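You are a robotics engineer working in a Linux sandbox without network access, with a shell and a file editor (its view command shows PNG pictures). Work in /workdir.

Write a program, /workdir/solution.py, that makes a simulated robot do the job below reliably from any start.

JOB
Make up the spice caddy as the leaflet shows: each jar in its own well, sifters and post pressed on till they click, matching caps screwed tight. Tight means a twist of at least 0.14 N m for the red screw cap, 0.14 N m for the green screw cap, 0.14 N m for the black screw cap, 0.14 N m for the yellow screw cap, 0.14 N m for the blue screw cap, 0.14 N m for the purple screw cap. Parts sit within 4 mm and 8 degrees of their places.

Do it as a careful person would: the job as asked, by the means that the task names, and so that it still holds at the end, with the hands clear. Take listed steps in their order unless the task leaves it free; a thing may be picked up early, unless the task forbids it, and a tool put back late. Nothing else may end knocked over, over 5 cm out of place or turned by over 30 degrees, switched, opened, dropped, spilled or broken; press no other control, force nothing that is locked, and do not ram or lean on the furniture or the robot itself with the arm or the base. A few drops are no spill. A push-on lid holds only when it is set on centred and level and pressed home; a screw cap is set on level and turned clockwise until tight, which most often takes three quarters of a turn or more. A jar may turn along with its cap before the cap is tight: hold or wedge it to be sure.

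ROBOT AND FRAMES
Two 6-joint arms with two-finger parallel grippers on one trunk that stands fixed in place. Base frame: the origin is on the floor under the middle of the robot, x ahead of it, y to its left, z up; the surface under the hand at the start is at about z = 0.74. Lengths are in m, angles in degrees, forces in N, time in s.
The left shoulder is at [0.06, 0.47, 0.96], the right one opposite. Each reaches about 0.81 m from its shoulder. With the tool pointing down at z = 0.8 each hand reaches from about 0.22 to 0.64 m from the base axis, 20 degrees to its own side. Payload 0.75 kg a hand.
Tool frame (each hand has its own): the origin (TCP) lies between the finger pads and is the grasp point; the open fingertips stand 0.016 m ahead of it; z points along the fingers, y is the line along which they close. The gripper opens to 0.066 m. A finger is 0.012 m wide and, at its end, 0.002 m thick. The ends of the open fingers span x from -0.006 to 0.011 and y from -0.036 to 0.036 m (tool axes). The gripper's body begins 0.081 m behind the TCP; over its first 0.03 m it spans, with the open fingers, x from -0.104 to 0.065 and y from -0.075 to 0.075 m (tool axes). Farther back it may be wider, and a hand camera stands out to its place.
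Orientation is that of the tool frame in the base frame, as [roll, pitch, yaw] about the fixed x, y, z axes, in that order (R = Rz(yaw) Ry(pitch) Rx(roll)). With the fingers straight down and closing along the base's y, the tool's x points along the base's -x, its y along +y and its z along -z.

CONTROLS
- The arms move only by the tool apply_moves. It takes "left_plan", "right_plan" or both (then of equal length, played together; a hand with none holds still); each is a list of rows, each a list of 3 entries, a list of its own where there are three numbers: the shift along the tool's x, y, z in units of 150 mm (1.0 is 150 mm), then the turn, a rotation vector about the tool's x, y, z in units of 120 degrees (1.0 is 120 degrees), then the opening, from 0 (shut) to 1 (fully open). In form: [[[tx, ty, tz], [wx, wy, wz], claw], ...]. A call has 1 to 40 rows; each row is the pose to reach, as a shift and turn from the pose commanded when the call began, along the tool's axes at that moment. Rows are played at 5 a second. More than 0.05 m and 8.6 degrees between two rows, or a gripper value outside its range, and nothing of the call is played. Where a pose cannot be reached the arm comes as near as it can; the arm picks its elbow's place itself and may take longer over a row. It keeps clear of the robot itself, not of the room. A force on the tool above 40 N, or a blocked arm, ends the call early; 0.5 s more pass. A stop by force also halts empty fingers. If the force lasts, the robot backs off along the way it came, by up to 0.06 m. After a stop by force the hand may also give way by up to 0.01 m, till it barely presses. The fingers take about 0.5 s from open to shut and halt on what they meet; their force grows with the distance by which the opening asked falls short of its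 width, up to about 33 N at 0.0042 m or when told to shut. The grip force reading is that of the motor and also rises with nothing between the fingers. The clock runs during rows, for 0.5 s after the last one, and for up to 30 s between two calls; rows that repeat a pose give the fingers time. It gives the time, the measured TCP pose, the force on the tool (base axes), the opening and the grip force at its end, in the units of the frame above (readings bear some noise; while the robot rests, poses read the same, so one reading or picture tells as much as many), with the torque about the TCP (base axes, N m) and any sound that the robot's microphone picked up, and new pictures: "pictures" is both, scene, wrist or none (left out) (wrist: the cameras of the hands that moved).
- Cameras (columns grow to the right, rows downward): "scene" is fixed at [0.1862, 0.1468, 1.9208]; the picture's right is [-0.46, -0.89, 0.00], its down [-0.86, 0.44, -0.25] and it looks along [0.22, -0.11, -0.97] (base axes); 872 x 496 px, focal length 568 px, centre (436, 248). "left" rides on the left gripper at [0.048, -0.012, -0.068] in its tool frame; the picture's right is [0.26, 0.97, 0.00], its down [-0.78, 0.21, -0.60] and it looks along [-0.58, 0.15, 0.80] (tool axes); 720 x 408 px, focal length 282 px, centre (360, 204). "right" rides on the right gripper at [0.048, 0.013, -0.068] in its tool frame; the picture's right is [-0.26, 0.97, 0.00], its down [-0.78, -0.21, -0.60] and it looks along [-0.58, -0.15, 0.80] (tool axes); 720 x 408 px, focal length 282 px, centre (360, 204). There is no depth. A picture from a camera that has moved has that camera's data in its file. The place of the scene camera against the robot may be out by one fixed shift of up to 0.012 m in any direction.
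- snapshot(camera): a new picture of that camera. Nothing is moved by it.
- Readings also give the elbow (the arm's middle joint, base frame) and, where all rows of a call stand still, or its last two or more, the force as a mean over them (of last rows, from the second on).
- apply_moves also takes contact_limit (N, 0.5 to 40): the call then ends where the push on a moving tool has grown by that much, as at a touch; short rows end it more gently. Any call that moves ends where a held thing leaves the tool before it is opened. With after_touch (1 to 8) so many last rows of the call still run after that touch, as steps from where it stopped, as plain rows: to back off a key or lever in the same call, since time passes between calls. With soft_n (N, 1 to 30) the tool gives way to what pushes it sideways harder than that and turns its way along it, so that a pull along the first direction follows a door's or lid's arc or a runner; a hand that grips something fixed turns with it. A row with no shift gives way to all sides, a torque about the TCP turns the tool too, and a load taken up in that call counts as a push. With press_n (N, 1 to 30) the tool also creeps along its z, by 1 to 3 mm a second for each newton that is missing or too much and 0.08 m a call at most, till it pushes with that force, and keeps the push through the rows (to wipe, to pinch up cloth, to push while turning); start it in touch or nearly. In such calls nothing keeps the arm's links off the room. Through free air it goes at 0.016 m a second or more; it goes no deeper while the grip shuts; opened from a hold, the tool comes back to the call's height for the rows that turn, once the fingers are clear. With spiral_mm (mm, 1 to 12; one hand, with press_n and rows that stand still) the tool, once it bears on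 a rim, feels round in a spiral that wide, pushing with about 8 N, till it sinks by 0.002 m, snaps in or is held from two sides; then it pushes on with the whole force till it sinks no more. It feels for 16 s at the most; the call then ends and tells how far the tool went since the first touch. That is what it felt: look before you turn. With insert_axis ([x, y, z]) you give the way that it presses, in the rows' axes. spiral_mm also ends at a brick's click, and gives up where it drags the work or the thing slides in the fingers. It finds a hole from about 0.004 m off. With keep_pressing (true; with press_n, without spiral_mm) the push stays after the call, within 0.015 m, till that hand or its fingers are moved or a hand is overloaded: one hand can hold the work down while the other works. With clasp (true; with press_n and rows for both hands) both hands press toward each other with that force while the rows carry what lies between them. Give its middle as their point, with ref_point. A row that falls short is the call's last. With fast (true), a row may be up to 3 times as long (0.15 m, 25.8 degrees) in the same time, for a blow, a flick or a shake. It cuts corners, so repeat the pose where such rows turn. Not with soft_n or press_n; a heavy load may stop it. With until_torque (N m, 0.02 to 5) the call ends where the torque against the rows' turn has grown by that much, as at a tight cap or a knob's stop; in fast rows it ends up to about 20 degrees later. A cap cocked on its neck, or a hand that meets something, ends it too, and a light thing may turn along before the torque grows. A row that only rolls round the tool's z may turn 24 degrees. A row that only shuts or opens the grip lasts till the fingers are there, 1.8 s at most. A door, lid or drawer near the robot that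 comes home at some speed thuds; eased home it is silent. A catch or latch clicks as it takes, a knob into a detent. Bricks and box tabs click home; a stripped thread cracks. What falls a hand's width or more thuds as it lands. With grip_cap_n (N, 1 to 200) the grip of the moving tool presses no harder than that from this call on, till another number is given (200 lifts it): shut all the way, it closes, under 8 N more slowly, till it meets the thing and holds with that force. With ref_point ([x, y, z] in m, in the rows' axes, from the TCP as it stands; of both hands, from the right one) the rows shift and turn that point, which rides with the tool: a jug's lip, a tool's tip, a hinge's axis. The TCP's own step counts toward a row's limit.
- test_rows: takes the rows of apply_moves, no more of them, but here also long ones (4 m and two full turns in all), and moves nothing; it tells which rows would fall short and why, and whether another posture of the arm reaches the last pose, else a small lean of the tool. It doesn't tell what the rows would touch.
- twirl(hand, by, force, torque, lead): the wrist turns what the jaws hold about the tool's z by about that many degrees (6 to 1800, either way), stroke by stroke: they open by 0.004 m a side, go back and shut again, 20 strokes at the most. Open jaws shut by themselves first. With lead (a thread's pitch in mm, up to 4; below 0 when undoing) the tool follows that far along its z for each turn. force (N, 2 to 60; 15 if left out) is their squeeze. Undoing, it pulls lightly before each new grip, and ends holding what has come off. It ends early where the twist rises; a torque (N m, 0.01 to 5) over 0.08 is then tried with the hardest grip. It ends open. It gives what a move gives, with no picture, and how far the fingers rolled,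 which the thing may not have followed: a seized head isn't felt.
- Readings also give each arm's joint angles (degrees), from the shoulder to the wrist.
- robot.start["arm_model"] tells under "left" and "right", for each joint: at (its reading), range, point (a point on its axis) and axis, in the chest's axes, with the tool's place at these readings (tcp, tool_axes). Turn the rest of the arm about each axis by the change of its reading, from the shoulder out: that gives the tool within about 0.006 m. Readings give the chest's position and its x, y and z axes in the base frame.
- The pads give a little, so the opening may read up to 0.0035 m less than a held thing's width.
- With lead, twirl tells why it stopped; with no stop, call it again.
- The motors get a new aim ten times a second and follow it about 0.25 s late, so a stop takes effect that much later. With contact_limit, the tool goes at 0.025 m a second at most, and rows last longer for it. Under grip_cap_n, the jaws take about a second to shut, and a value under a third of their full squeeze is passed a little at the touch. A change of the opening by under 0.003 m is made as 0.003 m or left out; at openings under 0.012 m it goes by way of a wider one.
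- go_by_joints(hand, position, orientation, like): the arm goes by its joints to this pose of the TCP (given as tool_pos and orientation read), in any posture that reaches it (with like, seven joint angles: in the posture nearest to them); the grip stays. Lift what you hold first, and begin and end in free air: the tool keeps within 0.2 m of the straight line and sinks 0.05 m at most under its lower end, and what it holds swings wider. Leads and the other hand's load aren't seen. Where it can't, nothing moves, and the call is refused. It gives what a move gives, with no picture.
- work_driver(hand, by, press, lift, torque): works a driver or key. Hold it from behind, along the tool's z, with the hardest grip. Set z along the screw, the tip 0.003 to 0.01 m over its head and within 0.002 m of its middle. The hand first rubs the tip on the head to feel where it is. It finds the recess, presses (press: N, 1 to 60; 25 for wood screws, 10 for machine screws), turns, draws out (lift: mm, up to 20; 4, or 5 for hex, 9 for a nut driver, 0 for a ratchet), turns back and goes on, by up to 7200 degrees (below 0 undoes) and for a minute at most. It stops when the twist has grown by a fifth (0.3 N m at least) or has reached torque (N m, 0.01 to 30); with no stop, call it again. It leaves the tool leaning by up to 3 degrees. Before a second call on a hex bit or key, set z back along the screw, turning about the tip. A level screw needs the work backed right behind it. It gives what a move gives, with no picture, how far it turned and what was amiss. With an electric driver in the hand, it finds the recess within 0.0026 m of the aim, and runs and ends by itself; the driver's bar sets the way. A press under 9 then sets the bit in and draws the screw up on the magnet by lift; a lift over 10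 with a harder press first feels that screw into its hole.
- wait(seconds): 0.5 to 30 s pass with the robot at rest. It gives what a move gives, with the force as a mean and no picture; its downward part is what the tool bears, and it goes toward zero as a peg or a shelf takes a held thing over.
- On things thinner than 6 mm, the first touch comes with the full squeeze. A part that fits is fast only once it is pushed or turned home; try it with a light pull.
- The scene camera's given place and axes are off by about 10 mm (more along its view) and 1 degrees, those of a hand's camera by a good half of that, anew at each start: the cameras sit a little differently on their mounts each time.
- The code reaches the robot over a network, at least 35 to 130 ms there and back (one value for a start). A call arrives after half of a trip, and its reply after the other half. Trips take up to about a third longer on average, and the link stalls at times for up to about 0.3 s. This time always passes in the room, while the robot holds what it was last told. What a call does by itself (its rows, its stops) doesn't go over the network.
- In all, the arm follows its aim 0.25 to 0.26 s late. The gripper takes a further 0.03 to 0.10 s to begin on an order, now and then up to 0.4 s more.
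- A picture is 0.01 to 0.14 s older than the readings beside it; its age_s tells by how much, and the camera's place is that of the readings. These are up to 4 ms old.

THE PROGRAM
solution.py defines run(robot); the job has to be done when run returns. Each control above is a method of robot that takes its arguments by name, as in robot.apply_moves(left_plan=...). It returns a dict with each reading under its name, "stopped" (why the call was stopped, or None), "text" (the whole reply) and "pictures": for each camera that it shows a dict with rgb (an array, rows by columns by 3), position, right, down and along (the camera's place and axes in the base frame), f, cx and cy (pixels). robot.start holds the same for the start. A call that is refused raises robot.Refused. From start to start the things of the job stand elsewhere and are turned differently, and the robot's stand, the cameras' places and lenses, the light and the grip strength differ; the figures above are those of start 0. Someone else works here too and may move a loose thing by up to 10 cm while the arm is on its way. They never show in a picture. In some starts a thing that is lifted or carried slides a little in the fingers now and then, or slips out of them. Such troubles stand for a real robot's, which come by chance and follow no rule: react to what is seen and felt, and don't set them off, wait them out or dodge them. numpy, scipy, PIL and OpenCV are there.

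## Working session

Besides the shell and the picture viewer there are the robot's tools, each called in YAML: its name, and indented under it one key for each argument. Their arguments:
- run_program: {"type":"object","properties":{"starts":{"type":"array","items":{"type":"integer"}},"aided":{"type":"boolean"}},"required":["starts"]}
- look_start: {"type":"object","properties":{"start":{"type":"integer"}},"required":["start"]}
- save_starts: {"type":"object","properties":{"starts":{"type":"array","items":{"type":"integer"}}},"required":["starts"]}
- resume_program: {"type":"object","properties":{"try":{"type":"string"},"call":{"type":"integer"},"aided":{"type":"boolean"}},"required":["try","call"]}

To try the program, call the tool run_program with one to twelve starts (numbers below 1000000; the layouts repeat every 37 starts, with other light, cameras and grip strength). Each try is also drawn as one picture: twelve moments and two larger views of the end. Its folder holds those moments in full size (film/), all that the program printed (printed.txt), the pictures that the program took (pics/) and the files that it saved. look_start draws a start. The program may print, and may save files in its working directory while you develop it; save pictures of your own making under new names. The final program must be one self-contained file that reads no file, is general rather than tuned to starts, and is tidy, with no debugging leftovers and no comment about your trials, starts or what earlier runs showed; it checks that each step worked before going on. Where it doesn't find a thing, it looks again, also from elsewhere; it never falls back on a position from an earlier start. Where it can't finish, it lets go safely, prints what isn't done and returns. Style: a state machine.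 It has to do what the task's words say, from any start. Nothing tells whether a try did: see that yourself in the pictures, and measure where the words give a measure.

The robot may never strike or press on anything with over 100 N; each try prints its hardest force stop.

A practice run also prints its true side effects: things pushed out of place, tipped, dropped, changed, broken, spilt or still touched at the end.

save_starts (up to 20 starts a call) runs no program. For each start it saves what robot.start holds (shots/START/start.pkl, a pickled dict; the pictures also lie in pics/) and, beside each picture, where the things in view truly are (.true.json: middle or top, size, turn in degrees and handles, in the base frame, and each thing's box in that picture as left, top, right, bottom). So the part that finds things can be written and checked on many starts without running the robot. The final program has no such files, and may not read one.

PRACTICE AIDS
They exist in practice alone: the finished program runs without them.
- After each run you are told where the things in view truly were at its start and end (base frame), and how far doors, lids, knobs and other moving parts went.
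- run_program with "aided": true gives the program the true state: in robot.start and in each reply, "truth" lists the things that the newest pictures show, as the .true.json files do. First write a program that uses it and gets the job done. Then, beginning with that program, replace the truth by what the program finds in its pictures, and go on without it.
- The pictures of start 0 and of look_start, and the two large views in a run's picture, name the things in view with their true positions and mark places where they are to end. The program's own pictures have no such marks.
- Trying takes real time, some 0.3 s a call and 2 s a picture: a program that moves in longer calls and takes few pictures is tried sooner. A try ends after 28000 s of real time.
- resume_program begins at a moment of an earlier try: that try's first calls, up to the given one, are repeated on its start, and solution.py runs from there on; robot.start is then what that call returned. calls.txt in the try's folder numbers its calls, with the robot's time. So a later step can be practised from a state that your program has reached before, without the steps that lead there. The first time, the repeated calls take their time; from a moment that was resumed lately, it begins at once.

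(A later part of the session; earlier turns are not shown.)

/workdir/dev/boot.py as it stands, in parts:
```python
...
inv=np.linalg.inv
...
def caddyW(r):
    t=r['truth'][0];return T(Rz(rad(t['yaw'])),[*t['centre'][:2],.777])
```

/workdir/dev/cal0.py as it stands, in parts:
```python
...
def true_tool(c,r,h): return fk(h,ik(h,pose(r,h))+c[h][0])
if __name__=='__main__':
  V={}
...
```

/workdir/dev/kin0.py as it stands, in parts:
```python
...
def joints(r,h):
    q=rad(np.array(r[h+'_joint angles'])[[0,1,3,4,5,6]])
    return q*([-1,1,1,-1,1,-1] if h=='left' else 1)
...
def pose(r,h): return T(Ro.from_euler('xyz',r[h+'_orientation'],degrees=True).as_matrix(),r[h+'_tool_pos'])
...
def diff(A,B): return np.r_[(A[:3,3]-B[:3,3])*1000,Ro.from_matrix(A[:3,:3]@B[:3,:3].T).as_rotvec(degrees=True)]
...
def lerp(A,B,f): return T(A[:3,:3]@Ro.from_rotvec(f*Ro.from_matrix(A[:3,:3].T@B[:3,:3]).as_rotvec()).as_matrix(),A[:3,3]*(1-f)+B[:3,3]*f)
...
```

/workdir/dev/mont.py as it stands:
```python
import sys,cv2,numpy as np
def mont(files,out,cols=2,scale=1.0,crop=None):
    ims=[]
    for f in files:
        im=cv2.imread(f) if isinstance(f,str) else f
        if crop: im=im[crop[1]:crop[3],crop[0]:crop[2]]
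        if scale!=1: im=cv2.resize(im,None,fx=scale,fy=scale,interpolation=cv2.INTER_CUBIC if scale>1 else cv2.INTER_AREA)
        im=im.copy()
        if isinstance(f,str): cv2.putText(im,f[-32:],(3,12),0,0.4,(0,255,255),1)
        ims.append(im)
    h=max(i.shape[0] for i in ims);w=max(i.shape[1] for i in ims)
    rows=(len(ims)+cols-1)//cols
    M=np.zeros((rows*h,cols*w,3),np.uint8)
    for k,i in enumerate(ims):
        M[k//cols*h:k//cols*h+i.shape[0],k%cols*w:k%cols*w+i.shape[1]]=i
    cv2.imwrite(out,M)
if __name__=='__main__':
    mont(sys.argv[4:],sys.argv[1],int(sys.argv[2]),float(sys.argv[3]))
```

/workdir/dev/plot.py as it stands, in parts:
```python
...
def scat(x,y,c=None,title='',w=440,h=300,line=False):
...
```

```bash
cd /workdir; cat > dev/j1.py <<'E'
from cal0 import *
L=pickle.load(open('runs/007_start6/log.pkl','rb'))
h='left';pq=None
for i,r in enumerate(L[:62]):
    if h+'_cmd' not in r: continue
    q=ik(h,pose(r,h));c=ik(h,r[h+'_cmd'])
    if pq is not None: print(i,'%.1f'%r['time'],'dq',np.degrees(q-pq).round(1),'err',np.degrees(c-q).round(2),r[h+'_contact_force'],(np.degrees(q-joints(r,h))).round(1) if i%10==0 else '')
    pq=q
print(L[5]['text'])
E
python3 dev/j1.py
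```

```text
1 116.4 dq [-36.    4.3   8.3  13.1 -43.8 -63. ] err [-0.2   1.36  0.64 -0.44 -0.2  -0.53] [-0.2, 1.7, 0.4] 
2 118.2 dq [  6.9  37.2 -63.6 -12.2  49.9   4. ] err [ 0.24  0.63  1.77 -0.45 -1.25 -0.53] [-7.8, 8.1, -3.5] 
3 120.1 dq [ -1.4   7.9 -14.   -0.1  11.7  27.1] err [-0.14  0.34  2.35 -0.21 -1.3   0.19] [-7.8, 10.4, -5.1] 
4 123.3 dq [ 25.7 -31.5  75.1 -40.5 -54.9 135.9] err [-0.06  0.43  0.97  1.09 -0.45 -0.68] [6.2, -3.4, -0.7] 
5 125.3 dq [-38.3  -4.5  -1.6  69.8   6.8 -85.3] err [-0.3   2.18 -0.63 -0.78  0.04 -0.25] [-1.7, 5.7, -0.5] 
6 128.8 dq [ -1.5   3.4 -17.5  -8.7   9.6 -86.4] err [ 0.14  1.47 -0.32 -1.08 -0.21  0.2 ] [-1.9, 6.2, -1.9] 
7 130.7 dq [ 15.1  39.2 -61.2 -19.3  40.6  26.8] err [-0.01  0.56  2.09 -0.39 -1.4  -0.12] [-8.1, 9.9, -3.6] 
8 134.3 dq [ 10.2 -47.2  76.1  -7.6 -47.5 109.7] err [-0.02  0.41  1.18  0.05 -0.54 -0.05] [4.9, -4.7, 0.2] 
9 135.9 dq [ 6.7  6.1 -2.1 -9.5 -2.6 32.1] err [-0.03  1.43  0.01  0.59 -0.31 -0.21] [-5.5, 2.2, -0.6] 
10 139.8 dq [  12.3  -15.     1.3   15.1   30.3 -100.5] err [-0.42  0.55 -0.32  1.1   0.28 -1.28] [0.3, 0.2, -2.6] [ 0.  -0.  -0.  -0.  -0.1 -0. ]
21 169.3 dq [ 0.1 -0.3 -0.4  0.   0.1 -0.2] err [-0.57  0.88  0.13  1.07  0.14 -1.13] [1.6, -1.4, -0.9] 
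22 172.2 dq [-17.8  13.3   1.   -0.4 -14.6  49.4] err [-0.61  1.47  0.12  0.21 -0.36 -0.16] [-4.6, 3.2, -1.7] 
23 173.6 dq [ -0.2   6.    4.7   0.  -12.    0.1] err [-0.39  1.8   1.2   0.2  -0.54 -0.28] [0.8, -1.0, 3.2] 
24 175.3 dq [-0.   4.6  2.1 -0.1 -6.6  0.2] err [-0.39  1.79  1.14  0.35 -0.48 -0.5 ] [1.1, -1.3, 3.4] 
25 176.1 dq [-0.4  1.9  1.   0.5 -0.5 -0. ] err [-0.41  1.74  1.27  0.16 -0.51 -0.95] [1.4, -0.5, 2.5] 
26 177.5 dq [ 0.   0.1  0.  -0.5 -1.5  0.2] err [-0.04  1.44  0.54  0.31 -0.51 -0.69] [-1.7, -0.4, 0.8] 
27 178.4 dq [ 0.   1.  -0.   0.  -0.5  0.1] err [-0.11  1.9   1.1   0.6  -0.5  -1.43] [0.4, -0.8, 1.6] 
28 179.2 dq [-0.   0.4  0.6  0.6 -0.2 -1.2] err [-0.16  1.94  1.05  0.26 -0.26 -0.92] [0.9, 0.2, 1.2] 
29 180.0 dq [-0.   0.3 -0.  -0.1  0.5  0. ] err [-0.2   1.71  1.06  0.08 -0.5  -0.48] [0.1, 0.3, 1.7] 
30 180.8 dq [ 0. -0.  0. -0. -0.  0.] err [-0.21  1.71  1.04  0.08 -0.49 -0.49] [-0.3, 0.8, 1.0] [ 0.   0.  -0.  -0.1 -0.  -0. ]
31 182.5 dq [-0.   0.1 -0.   0.1  0.1 -0.1] err [-0.19  1.66  1.08  0.02 -0.56 -0.42] [-1.5, 1.6, 2.7] 
32 184.5 dq [  0.1 -15.2 -11.7  -0.5  26.2   1. ] err [-0.16  0.42 -0.06  0.22 -0.3  -0.51] [0.5, 0.3, -5.5] 
33 187.6 dq [ -9.1  30.1 -48.2   0.4  17.1 -83.1] err [-0.16  1.6  -0.5  -0.23 -0.05 -0.45] [-7.3, 8.7, -3.9] 
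34 189.2 dq [ -0.    4.2  11.2   0.  -16.4  -0.1] err [-0.12  1.37  0.92 -0.27 -0.32 -0.39] [0.4, -1.1, 0.1] 
35 190.0 dq [-0.1  1.5  0.6 -0.  -0.1 -0.4] err [-0.19  1.28  1.24 -0.53 -0.57 -0.32] [1.7, -0.2, 1.1] 
36 190.9 dq [-0.1  0.1  0.3 -0.2 -0.3 -0. ] err [-0.15  1.09  1.27 -0.58 -0.55 -0.21] [2.0, -0.7, 0.9] 
37 191.7 dq [-0.   0.   0.1 -0.   0.  -0. ] err [-0.09  0.89  1.22 -0.61 -0.57 -0.1 ] [-0.8, 2.3, -0.2] 
38 192.5 dq [-0. -0.  0. -0. -0. -0.] err [-0.09  0.9   1.18 -0.61 -0.55 -0.09] [-1.2, 2.5, -0.6] 
39 193.8 dq [ 0.  -0.1  0.1  0.1  0.3 -0. ] err [-0.08 -0.39  0.31 -0.13 -0.5   0.  ] [-0.9, 1.9, -4.6] 
40 194.6 dq [ 0.  -0.3 -0.2 -0.  -0.7  0.1] err [-0.16 -0.46  0.83 -0.25 -0.31 -0.1 ] [5.2, -5.7, -3.3] [-0.  -0.   0.   0.1 -0.1 -0.1]
41 195.4 dq [ 0.  -0.  -0.  -0.1  0.5  0. ] err [-0.28 -0.52  1.37 -0.3  -0.56 -0.26] [6.7, -6.7, -2.7] 
42 196.3 dq [-0.1 -0.1  0.8  0.1 -0.6 -0.1] err [-0.29 -0.5   1.12 -0.4  -0.19 -0.3 ] [7.4, -7.7, -2.9] 
43 197.1 dq [-0.  -0.   0.  -0.   0.   0.1] err [-0.29 -0.48  1.11 -0.4  -0.21 -0.39] [6.5, -8.7, -2.5] 
44 198.3 dq [-0.  -0.1  0.2 -0.  -0.5 -0. ] err [-0.27  0.18  1.45 -0.4  -0.85 -0.36] [0.7, -1.1, -2.4] 
45 199.6 dq [ 0.  -0.   0.2  0.  -1.  -0.1] err [-0.27  0.83  1.79 -0.41 -0.97 -0.24] [2.5, -2.7, 0.7] 
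46 200.8 dq [ 0.   0.4  0.5 -0.  -1.1  0. ] err [-0.28  1.02  1.76 -0.38 -0.91 -0.25] [1.3, -1.0, 0.4] 
47 202.1 dq [ 0.   0.5  0.1  0.  -0.4 -0. ] err [-0.28  1.23  2.04 -0.43 -1.62 -0.21] [0.9, 0.3, 8.2] 
48 203.3 dq [ 0.1 -0.2  0.4 -0.  -0.6  0. ] err [-0.37  2.08  2.01 -0.43 -2.08 -0.19] [0.3, 1.3, 16.9] 
49 204.6 dq [ 0.   0.   0.   0.  -0.2 -0. ] err [-0.38  2.78  2.3  -0.46 -2.94 -0.16] [-4.8, 6.0, 24.4] 
50 205.8 dq [ 0.  -0.1  0.1  0.  -0.2  0. ] err [-0.38  3.59  2.41 -0.5  -3.72 -0.13] [-7.8, 11.9, 31.9] [-0.  -0.1  0.1 -0.  -0.1 -0. ]
51 222.5 dq [ -0.1  -2.9  10.6   0.1 -14.4  -0.8] err [-0.3   6.49 -8.2  -0.64 10.66  0.64] [-1.2, 0.9, 1.9] 
52 223.9 dq [ 0.   0.  -0.1 -0.1  0.1  0. ] err [-0.   -0.03  0.08  0.1  -0.11 -0.05] [-1.0, 0.7, 0.9] 
53 225.8 dq [ 0.  -7.3 -8.7  0.1 17.5  0. ] err [-0.02 -0.73 -1.25  0.13  0.47 -0.38] [-1.2, 0.0, -3.1] 
54 228.6 dq [ 39.6 -12.5  20.2  -1.6  -0.1  84.4] err [-0.31 -0.19 -0.17  1.3  -0.01 -0.44] [-7.2, 0.3, -1.8] 
55 230.0 dq [-0.   3.9  4.8  0.  -9.8  0.2] err [-0.27  0.29  0.18  1.28  0.28 -0.67] [2.4, 0.0, 2.3] 
56 231.7 dq [ 0.   3.5  2.3 -0.1 -5.8  0.1] err [-0.3   0.48  0.11  1.33  0.22 -0.76] [1.4, -1.0, 2.1] 
57 232.5 dq [-0.2  0.4  0.2  1.2 -0.  -0.4] err [-0.35  0.51  0.07  1.44  0.46 -1.07] [0.2, -0.6, 1.6] 
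58 233.7 dq [-0.   1.   0.1 -0.8 -1.6  0.2] err [-0.04  0.29  0.41  0.88 -0.01 -0.49] [1.1, -0.9, 1.9] 
59 234.6 dq [ 0.   0.3  0.4  0.6 -0.1 -0.1] err [-0.12  0.32  0.43  1.14  0.12 -0.86] [0.7, -0.6, 1.5] 
60 235.4 dq [-0.   0.   0.  -0.   0.1 -0.1] err [-0.1   0.28  0.41  1.19  0.05 -0.77] [1.4, -1.2, 1.9] [ 0.1  0.1  0.  -0.1 -0.  -0. ]
61 237.1 dq [ 0.  -0.   0.1 -0.1 -0.1  0.1] err [-0.13  0.31  0.33  1.25  0.19 -0.83] [4.0, -0.1, 7.5] 
time: 125.3
left_tool_pos: [0.3121, 0.1225, 0.9475]
left_orientation: [153.9, 11.0, 99.8]
left_contact_force: [-1.7, 5.7, -0.5]
left_mean force: [-2.22, 4.75, -0.58]
left_ft_torque: [-0.04, 0.02, -0.08]
left_width: 0.0659
left_gripper_force: 0.1
left_joint angles: [64.1, 6.6, 0.0, 108.5, -29.0, 50.7, 2.2]
left_elbow: [0.1011, 0.3862, 1.251]
right_tool_pos: [0.3604, -0.3523, 1.0198]
right_orientation: [179.9, 0.3, 179.9]
right_contact_force: [-0.2, -0.6, 1.6]
right_mean force: [-0.79, -0.92, 0.88]
right_ft_torque: [0.0, 0.07, 0.06]
right_width: 0.0659
right_gripper_force: 0.0
right_joint angles: [21.4, -6.5, 0.0, 105.2, 0.0, 81.1, 21.5]
right_elbow: [0.0831, -0.461, 1.265]
left joints allow a turn about the tool's z of: [170.0, -170.0]
chest position: [-0.0, -0.0001, 0.96]
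chest axes: [[1.0, 0.0, 0.0], [0.0, 1.0, 0.0], [0.0, 0.0, 1.0]]
```

```bash
cd /workdir; cat > solution.py <<'E'
import sys; sys.path.insert(0,'/workdir/dev')
from cal0 import *
def run(robot):
    b=B(robot);out=[]
    for h,sg in(('left',1),('right',-1)):
        def go(tag,M,**k):
            r=b.go({h:M},pic='none',say=False,hold=0,**k);out.append((h,tag,r['time'],ik(h,M),ik(h,pose(r,h)),r[h+'_contact_force'],r[h+'_ft_torque'],r['stopped']))
        M0=T(ori(-45*sg),[.42,.15*sg,.97]);S=b.cmd[h]
        go('to',M0)
        for i in range(12): go('hold',M0)
        q0=ik(h,M0)
        for a in [*np.arange(0,3,.25),*np.arange(3,-3,-.25),*np.arange(-3,3.1,.25)]: go('tri',fk(h,q0+rad(a)))
        for a in [0,3,0,-3,0,3,0,-3,0,1,0,-1,0,1,0,-1,0]: go('big',fk(h,q0+rad(a)))
        for i in range(6):
            go('far',T(ori(-10*sg),[.36,.3*sg,1.0]));go('back',M0)
        go('home',S)
    pickle.dump(out,open('o.pkl','wb'))
E
```

```text
(no output)
```

run_program:
  starts: [6,1]
  aided: true

```text
start 6: the program ran to its end; ended at 202 s after 208 calls; force stops 0; side effects: none; picture: runs/008_start6/film.png
truly, at the start (base frame, m): spice caddy middle [0.519, 0.075, 0.769], turned -85.0 degrees; square paprika jar middle [0.489, 0.395, 0.802], turned -40.0 degrees; square thyme jar middle [0.351, 0.225, 0.792], turned -147.0 degrees; square pepper jar middle [0.483, 0.27, 0.792], turned -156.0 degrees; square mustard jar middle [0.519, 0.5, 0.802], turned -95.0 degrees; square salt jar middle [0.433, 0.618, 0.792], turned -156.0 degrees; square onion jar middle [0.611, 0.508, 0.802], turned 107.0 degrees; sifter middle [0.542, -0.1, 0.746], turned -47.0 degrees; red screw cap middle [0.663, -0.268, 0.753], turned 31.0 degrees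; sifter middle [0.369, -0.085, 0.746], turned 116.0 degrees; green screw cap middle [0.416, -0.213, 0.763], turned -26.0 degrees; sifter middle [0.316, -0.245, 0.756], turned -122.0 degrees; black screw cap middle [0.551, -0.401, 0.753], turned -17.0 degrees; sifter middle [0.559, -0.187, 0.756], turned -179.0 degrees; yellow screw cap middle [0.496, -0.319, 0.763], turned -90.0 degrees; sifter middle [0.315, -0.003, 0.746], turned -1.0 degrees
truly, at the end (base frame, m): spice caddy middle [0.519, 0.075, 0.769], turned -85.0 degrees; square paprika jar middle [0.489, 0.395, 0.802], turned -40.0 degrees; square thyme jar middle [0.351, 0.225, 0.792], turned -147.0 degrees; square pepper jar middle [0.483, 0.27, 0.792], turned -156.0 degrees; square mustard jar middle [0.519, 0.5, 0.802], turned -95.0 degrees; square salt jar middle [0.433, 0.618, 0.792], turned -156.0 degrees; square onion jar middle [0.611, 0.508, 0.802], turned 107.0 degrees; sifter middle [0.542, -0.1, 0.746], turned -47.0 degrees; red screw cap middle [0.663, -0.268, 0.753], turned 31.0 degrees; sifter middle [0.369, -0.085, 0.746], turned 116.0 degrees; green screw cap middle [0.416, -0.213, 0.763], turned -26.0 degrees; sifter middle [0.316, -0.245, 0.756], turned -122.0 degrees; black screw cap middle [0.551, -0.401, 0.753], turned -17.0 degrees; sifter middle [0.559, -0.187, 0.756], turned -179.0 degrees; yellow screw cap middle [0.496, -0.319, 0.763], turned -90.0 degrees; sifter middle [0.315, -0.003, 0.746], turned -1.0 degrees

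start 1: the program ran to its end; ended at 193 s after 208 calls; force stops 0; side effects: none; picture: runs/008_start1/film.png
truly, at the start (base frame, m): spice caddy middle [0.534, 0.07, 0.769], turned -85.0 degrees; square paprika jar middle [0.703, 0.449, 0.762], turned 24.0 degrees; square thyme jar middle [0.457, 0.517, 0.802], turned 174.0 degrees; square pepper jar middle [0.368, 0.186, 0.762], turned 70.0 degrees; square mustard jar middle [0.515, 0.462, 0.802], turned -71.0 degrees; square salt jar middle [0.597, 0.258, 0.762], turned -43.0 degrees; square onion jar middle [0.341, 0.338, 0.802], turned -143.0 degrees; sifter middle [0.331, -0.114, 0.746], turned -101.0 degrees; red screw cap middle [0.655, -0.389, 0.753], turned 20.0 degrees; sifter middle [0.568, -0.117, 0.746], turned -116.0 degrees; green screw cap middle [0.315, -0.292, 0.763], turned -16.0 degrees; sifter middle [0.301, -0.387, 0.756], turned 175.0 degrees; black screw cap middle [0.653, -0.317, 0.753], turned 172.0 degrees; sifter middle [0.351, -0.502, 0.746], turned 45.0 degrees; yellow screw cap middle [0.496, -0.369, 0.763], turned -90.0 degrees; sifter middle [0.492, -0.211, 0.756], turned -67.0 degrees
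truly, at the end (base frame, m): spice caddy middle [0.534, 0.07, 0.769], turned -85.0 degrees; square paprika jar middle [0.703, 0.449, 0.762], turned 24.0 degrees; square thyme jar middle [0.457, 0.517, 0.802], turned 174.0 degrees; square pepper jar middle [0.368, 0.186, 0.762], turned 70.0 degrees; square mustard jar middle [0.515, 0.462, 0.802], turned -71.0 degrees; square salt jar middle [0.597, 0.258, 0.762], turned -43.0 degrees; square onion jar middle [0.341, 0.338, 0.802], turned -143.0 degrees; sifter middle [0.331, -0.114, 0.746], turned -101.0 degrees; red screw cap middle [0.655, -0.389, 0.753], turned 20.0 degrees; sifter middle [0.568, -0.117, 0.746], turned -116.0 degrees; green screw cap middle [0.315, -0.292, 0.763], turned -16.0 degrees; sifter middle [0.301, -0.387, 0.756], turned 175.0 degrees; black screw cap middle [0.653, -0.317, 0.753], turned 172.0 degrees; sifter middle [0.351, -0.502, 0.746], turned 45.0 degrees; yellow screw cap middle [0.496, -0.369, 0.763], turned -90.0 degrees; sifter middle [0.492, -0.211, 0.756], turned -67.0 degrees
```

```bash
cd /workdir; cat dev/plot.py; python3 -c "import matplotlib" ; cat > dev/j2.py <<'E'
from cal0 import *
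def lines(series,w=900,h=150,title=''):
    a=np.full((h,w,3),255,'u1');lo=min(np.min(s) for s in series);hi=max(np.max(s) for s in series)
    y=lambda v:h-5-(v-lo)/(hi-lo+1e-9)*(h-10)
    cv2.line(a,(0,int(y(0))),(w,int(y(0))),(200,200,200))
    for s,c in zip(series,[(255,0,0),(0,0,255),(0,150,0),(0,0,0),(200,0,200),(0,160,200)]):
        p=np.c_[np.linspace(0,w-1,len(s)),y(np.array(s))].astype('i4');cv2.polylines(a,[p],False,c,1,cv2.LINE_AA)
    cv2.putText(a,'%s %.2f..%.2f'%(title,lo,hi),(3,12),0,.4,(0,0,0));cv2.rectangle(a,(0,0),(w-1,h-1),(0,0,0));return a
if __name__=='__main__':
  from mont import mont
  ims=[]
  for j in range(6):
    for s,h in((6,'left'),(1,'right')):
        o=[x for x in pickle.load(open(f'runs/008_start{s}/o.pkl','rb')) if x[0]==h]
        c=np.degrees([x[3][j] for x in o]);q=np.degrees([x[4][j] for x in o])
        ims.append(lines([c-q,np.clip(c-c[0],-4,4)/6],w=700,title=f'{s}{h} j{j}'))
  mont(ims,'v/a.png',2)
E
python3 dev/j2.py
```

```text
import numpy as np,cv2
def scat(x,y,c=None,title='',w=440,h=300,line=False):
    im=np.full((h,w,3),255,np.uint8);x=np.asarray(x,float);y=np.asarray(y,float)
    x0,x1,y0,y1=x.min(),x.max()+1e-9,y.min(),y.max()+1e-9
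    P=lambda a,b:(int(40+(a-x0)/(x1-x0)*(w-50)),int(h-20-(b-y0)/(y1-y0)*(h-40)))
    for a in np.linspace(x0,x1,5): cv2.putText(im,'%.3g'%a,(P(a,y0)[0]-15,h-5),0,.35,0)
    for b in np.linspace(y0,y1,5): cv2.putText(im,'%.3g'%b,(0,P(x0,b)[1]),0,.35,0)
    cv2.line(im,P(x0,0),P(x1,0),(200,200,200));cv2.line(im,P(0,y0),P(0,y1),(200,200,200))
    for i in range(len(x)):
        k=.5 if c is None else float(np.clip(c[i],0,1));cv2.circle(im,P(x[i],y[i]),2,(255*(1-k),100*(1-abs(2*k-1)),255*k),-1)
        if line and i: cv2.line(im,P(x[i-1],y[i-1]),P(x[i],y[i]),(150,150,150))
    cv2.putText(im,title,(45,12),0,.45,0);return imTraceback (most recent call last):
  File "<string>", line 1, in <module>
    import matplotlib
ModuleNotFoundError: No module named 'matplotlib'
```

View /workdir/v/a.png

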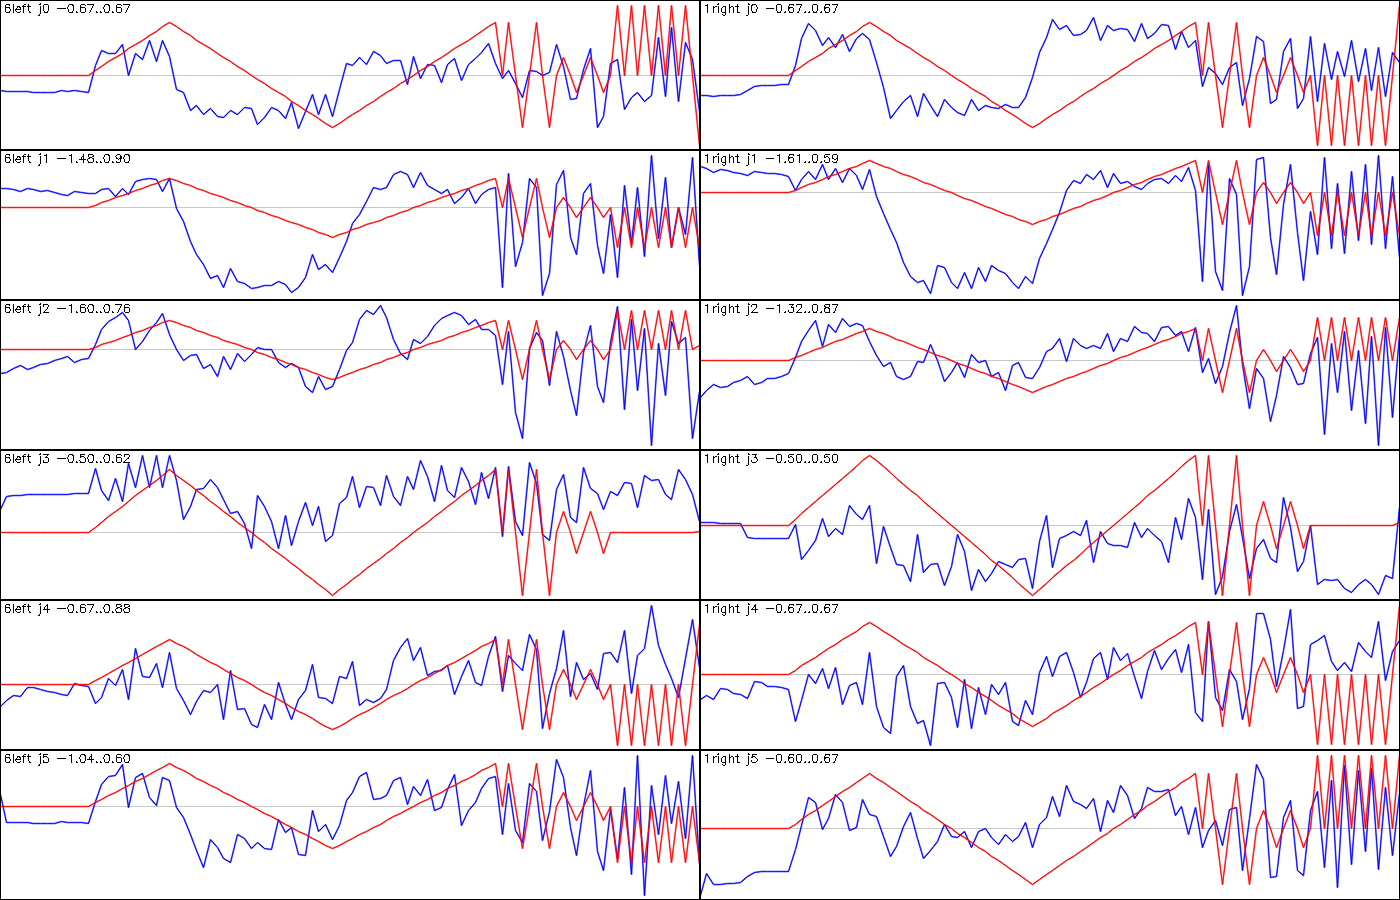

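```bash
cd /workdir
cat > dev/j3.py <<'E'
from cal0 import *
from plot import scat
from mont import mont
def jac(h,q):
    M=fk(h,q);J=[]
    for i in range(6):
        d=diff(fk(h,q+np.eye(6)[i]*1e-5),M);J.append(np.r_[d[:3]/1000,np.radians(d[3:])]/1e-5)
    return np.array(J).T
if __name__=='__main__':
  ims=[]
  L=pickle.load(open('runs/007_start6/log.pkl','rb'));h='left'
  A=[(ik(h,r[h+'_cmd']),ik(h,pose(r,h)),r[h+'_contact_force'],r[h+'_ft_torque']) for r in L[34:51]]
  Bq=[(ik(h,r[h+'_cmd']),ik(h,pose(r,h)),r[h+'_contact_force'],r[h+'_ft_torque']) for r in L[64:80] if not r['stopped']]
  o=[x[3:7] for x in pickle.load(open(f'runs/008_start6/o.pkl','rb')) if x[0]==h and x[1] in('tri','hold')]
  for D in(A,Bq,o):
    e=np.degrees([c-q for c,q,_,_ in D]);t=np.array([jac(h,q).T@np.r_[F,M] for c,q,F,M in D])
    for j in range(6): ims.append(scat(e[:,j],-t[:,j],np.linspace(0,1,len(e)),f'j{j} k={np.polyfit(e[:,j],-t[:,j],1)[0]:.2f}',250,230,True))
  mont(ims,'v/a.png',6)
E
python3 dev/j3.py
```

```text
(no output)
```

View /workdir/v/a.png

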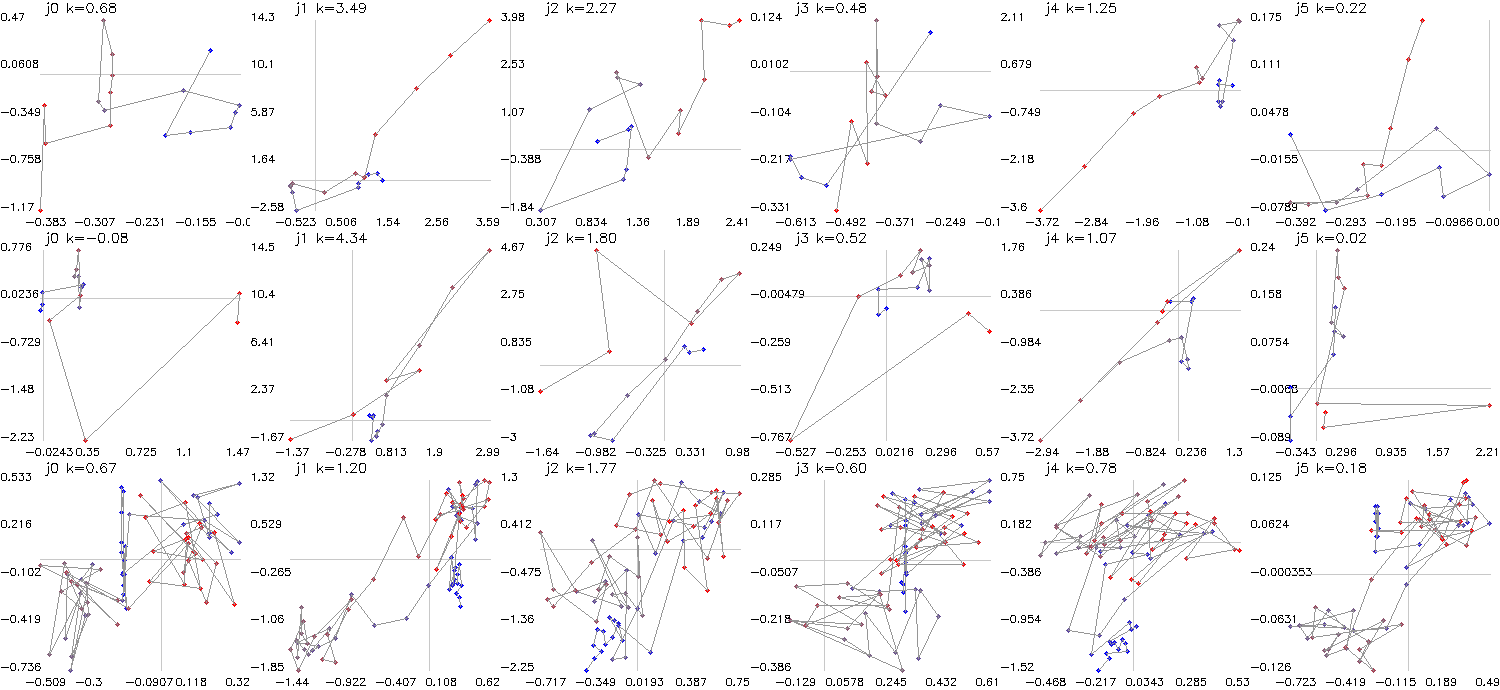

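```bash
cd /workdir
cat > dev/arm0.py <<'E'
from cal0 import *
import os
PLAY=rad([.55,1.6,.65,.25,.3,.45]);STIFF=np.array([2,4.7,3.5,1.6,1.6,.5])/rad(1)
def jac(h,q,pt=np.zeros(3)):
    f=lambda q:fk(h,q)@T(np.eye(3),pt);M=f(q);J=[]
    for i in range(6):
        d=diff(f(q+np.eye(6)[i]*1e-5),M);J.append(np.r_[d[:3]/1000,np.radians(d[3:])]/1e-5)
    return np.array(J).T
def up(M,d): return T(M[:3,:3],M[:3,3]+[0,0,d])
class Arm:
    def __init__(s,w,h,off):
        s.w=w;s.h=h;s.off=off;s.aim=s.read;s.slack=np.zeros(6);s.g=1 if w.last[h+'_gripper_force']<5 else 0
    read=property(lambda s:ik(s.h,pose(s.w.last,s.h)))
    q=property(lambda s:s.read+s.off)
    M=property(lambda s:fk(s.h,s.q))
    def play(s,qs,pic='none',**k):
        A=inv(fk(s.h,s.aim));rows=[];p=s.aim
        for q in qs:
            X=A@fk(s.h,q);rows.append([list(X[:3,3]/.15),list(Ro.from_matrix(X[:3,:3]).as_rotvec(degrees=True)/120),s.g])
            s.slack=np.clip(s.slack+q-p,-PLAY/2,PLAY/2);p=q
        r=s.w.last=s.w.r.apply_moves(**{s.h+'_plan':rows},pictures=pic,**k);s.w.log.append(r)
        s.aim=p
        if r['stopped']: s.aim=s.read;s.slack*=0;print('STOP',r['stopped'])
        return r
    def line(s,G,v=.04,w=7,**k):
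        M=s.M;d=diff(G,M);n=int(max(np.linalg.norm(d[:3])/1000/v,np.linalg.norm(d[3:])/w))+1
        p=s.q;base=s.aim-p-s.slack;sl=s.slack.copy();qs=[]
        for i in range(1,n+2):
            q=ik(s.h,lerp(M,G,min(1,(i-.5)/n)));sl=np.clip(sl+(q-p)*2,-PLAY/2,PLAY/2);qs.append(q+base+sl);p=q
        return s.play(qs,**k)
    def nudge(s,G,pt=np.zeros(3),**k):
        q=s.q;d=ik(s.h,G)-q;full=d.copy()
        for j,t in enumerate(rad([.3,.12,.3])):
            if abs(d[j])<t and (j==0 or d[j]*s.slack[j]<0): d[j]=0
        J=jac(s.h,q,pt);A=G[:3,:3].T;Jt=np.r_[(A@J[:3])[:2],(A@J[3:])[2:]]
        d[3:]+=np.linalg.solve(Jt[:,3:],Jt@(full-d))
        d[3:]*=abs(d[3:])>rad([.07,.07,.3])
        return s.play([s.aim+d+(np.sign(d)*PLAY/2-s.slack)*(d!=0)],**k)
    def err(s,G,pt=np.zeros(3)): return ((s.M-G)@np.r_[pt,1])[:3]*1000
    def lower(s,G,pt=np.zeros(3),tol=1.,over=0,say=True):
        stuck=0
        for i in range(30):
            e=s.err(G,pt);lat=np.hypot(*e[:2])
            if e[2]<.7-over and(lat<tol or over): break
            step=min(max(e[2]*.5,2),e[2]+over) if lat<tol or e[2]<0 else max(0,(e[2]-3)*.5)
            s.nudge(up(G,(e[2]-step)/1000),pt);e2=s.err(G,pt)
            if say: print('   low',round(step,1),e2.round(1),diff(s.M,G)[3:].round(1),s.w.last[s.h+'_contact_force'])
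            stuck=stuck+step if e[2]-e2[2]<.25*step else 0
            if stuck>5 and over: break
    def press(s,F,**k):
        d=jac(s.h,s.q)[:3].T@[0,0,-F]/STIFF;return s.play([s.aim+d*.5,s.aim+d],**k)
    def grip(s,g,**k): s.g=g;return s.play([s.aim],**k)
class World:
    def __init__(s,robot,tag):
        s.r=robot;s.last=robot.start;s.log=[s.last];s.so=sys.stdout;sys.stdout=open('out.txt','w',buffering=1)
        s.c=pickle.load(open(f'/workdir/dev/cal_{tag}.pkl','rb'));s.L,s.R=[Arm(s,h,s.c[h][0]) for h in SH]
    def th(s,name,near=None):
        c=[t for t in s.last['truth'] if name in t['name']]
        if not c: return None
        return c[0] if near is None else min(c,key=lambda t:np.linalg.norm(np.array(t['centre'])-near))
    def tell(s,tag,a,name):
        r=s.last;h=a.h;P=a.M[:3,3];t=s.th(name,P)
        print(len(s.log)-1,tag,r['time'],'tcp',P.round(4),'F',r[h+'_contact_force'],'Mz',r[h+'_ft_torque'][2],'w',r[h+'_width'],t and (t['centre'],t['yaw'],t['tilt']),r['stopped'] or '',
          {a:b for a,b in r.items() if not a.startswith(('left_','right_','chest')) and a not in('text','time','pictures','truth','stopped') and 'allow' not in a} or '')
    def call(s,fn,a,**k):
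        s.last=getattr(s.r,fn)(**k);s.log.append(s.last);a.aim=a.read;a.slack*=0
    def end(s): sys.stdout=s.so;pickle.dump(s.log,open('log.pkl','wb'))
    def pick(s,a,name,p,R):
        a.g=1;G=T(R,p);a.line(T(R,[p[0],p[1],.93]));a.line(up(G,.025),v=.025);a.lower(G);a.grip(0,pic='wrist');s.tell('shut',a,name);a.line(T(R,[p[0],p[1],.96]),pic='wrist');s.tell('up',a,name)
    def park(s,a): a.line(T(ori(0),[.36,.35*np.sign(SH[a.h][1]),1.02]),pic='both')
    def over(s,a,name,c,R,z,pt):
        a.line(T(R,[*c[:2],.96]));a.line(T(R,[*c[:2],z+.02]),v=.025,pic='wrist');s.tell('over',a,name)
        o=(inv(a.M)@np.r_[s.th(name,a.M[:3,3])['centre'],1])[:3];print('inhand',o.round(4),'goal',c)
        return T(R,[*(c-R@o)[:2],z])
E
cat > solution.py <<'E'
import sys; sys.path.insert(0,'/workdir/dev')
from arm0 import *
def run(robot):
    b=World(robot,'6');a=b.L
    try:
        b.park(b.R);b.park(a)
        for name,wx,off in(('thyme',0,0),('paprika',-.08,.002)):
            t=b.th(name);yaw=(t['yaw']+75)%90-75
            b.pick(a,name,np.array(t['centre'])+[0,0,.02],ori(yaw))
            W=caddyW(b.last);c=(W@[wx,-.046,0,1])[:3];cy=b.th('caddy')['yaw']+90;pt=np.array([0,0,.072])
            G=b.over(a,name,c+[off,0,0],ori(cy),.778+.072,pt);a.lower(G,pt,over=32);a.grip(0,pic='wrist');b.tell('in',a,name)
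            a.grip(.9,pic='wrist');b.tell('open',a,name);a.line(up(a.M,.12));b.park(a);print(b.th('caddy'))
        for jar,near,off in(('thyme',[.315,0,.74],0),):
            t=b.th('sifter',near);name='sifter'
            b.pick(a,name,np.array([*t['centre'][:2],.759]),ori(-40))
            j=b.th(jar);c=np.array(j['centre']);top=j['foot_top_z'][1];pt=np.array([0,0,.018])
            G=b.over(a,name,c,ori(-40),top+.018,pt);a.lower(G,pt,over=15);a.grip(0,pic='wrist');b.tell('on',a,name)
            for i in range(7): a.press(4,pic='wrist');b.tell('press',a,name)
            a.press(-28,pic='wrist');b.tell('ease',a,name)
            a.grip(.9,pic='wrist');b.tell('open',a,name);a.line(up(a.M,.1),pic='wrist');b.tell('away',a,name);b.park(a)
        name='green';t=b.th(name);r=b.R
        b.pick(r,name,np.array(t['centre'])+[0,0,.008],ori(40))
        G=T(ori(50),[.3,-.02,.761]);r.line(up(G,.14));r.line(up(G,.02));r.lower(G,over=6);r.grip(1);r.line(up(G,.15));b.park(r)
        t=b.th(name);b.pick(a,name,np.array(t['centre'])+[0,0,.010],ori(-40))
        j=b.th('thyme');c=np.array(j['centre']);pt=np.array([0,0,.023])
        G=b.over(a,name,c,ori(-40),top+.025,pt);a.lower(G,pt,over=30);a.grip(0,pic='wrist');b.tell('on',a,name)
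        b.call('twirl',a,hand='left',by=720,force=20,torque=.2,lead=3);b.tell('twirl',a,name)
        a.grip(.9,pic='wrist');b.tell('after',a,name);print(b.th('thyme'),b.th('caddy'))
        a.line(up(a.M,.1),pic='both');b.tell('after',a,name)
    finally: b.end()
E
```

```text
(no output)
```

resume_program:
  try: "006_start6"
  call: 89
  aided: true

```text
start 6: the program ran to its end; ended at 381 s after 195 calls; force stops 0; side effects: none; picture: runs/009_start6/film.png
truly, at the start (base frame, m): spice caddy middle [0.519, 0.075, 0.769], turned -85.0 degrees; square paprika jar middle [0.489, 0.395, 0.802], turned -40.0 degrees; square thyme jar middle [0.351, 0.225, 0.792], turned -147.0 degrees; square pepper jar middle [0.483, 0.27, 0.792], turned -156.0 degrees; square mustard jar middle [0.519, 0.5, 0.802], turned -95.0 degrees; square salt jar middle [0.433, 0.618, 0.792], turned -156.0 degrees; square onion jar middle [0.611, 0.508, 0.802], turned 107.0 degrees; sifter middle [0.542, -0.1, 0.746], turned -47.0 degrees; red screw cap middle [0.663, -0.268, 0.753], turned 31.0 degrees; sifter middle [0.369, -0.085, 0.746], turned 116.0 degrees; green screw cap middle [0.416, -0.213, 0.763], turned -26.0 degrees; sifter middle [0.316, -0.245, 0.756], turned -122.0 degrees; black screw cap middle [0.551, -0.401, 0.753], turned -17.0 degrees; sifter middle [0.559, -0.187, 0.756], turned -179.0 degrees; yellow screw cap middle [0.496, -0.319, 0.763], turned -90.0 degrees; sifter middle [0.315, -0.003, 0.746], turned -1.0 degrees
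truly, at the end (base frame, m): spice caddy middle [0.453, 0.074, 0.769], turned -86.0 degrees; square paprika jar middle [0.403, 0.151, 0.802], turned 4.0 degrees; square thyme jar middle [0.408, 0.071, 0.802], turned -86.0 degrees; square pepper jar middle [0.483, 0.27, 0.792], turned -156.0 degrees; square mustard jar middle [0.519, 0.5, 0.802], turned -95.0 degrees; square salt jar middle [0.433, 0.618, 0.792], turned -156.0 degrees; square onion jar middle [0.611, 0.508, 0.802], turned 107.0 degrees; sifter middle [0.542, -0.1, 0.746], turned -47.0 degrees; red screw cap middle [0.663, -0.268, 0.753], turned 31.0 degrees; sifter middle [0.369, -0.085, 0.746], turned 116.0 degrees; green screw cap middle [0.408, 0.071, 0.85], turned -175.0 degrees; sifter middle [0.316, -0.245, 0.756], turned -122.0 degrees; black screw cap middle [0.551, -0.401, 0.753], turned -17.0 degrees; sifter middle [0.559, -0.187, 0.756], turned -179.0 degrees; yellow screw cap middle [0.496, -0.319, 0.763], turned -90.0 degrees; blue screw cap middle [0.409, -0.4, 0.753], turned 32.0 degrees
```

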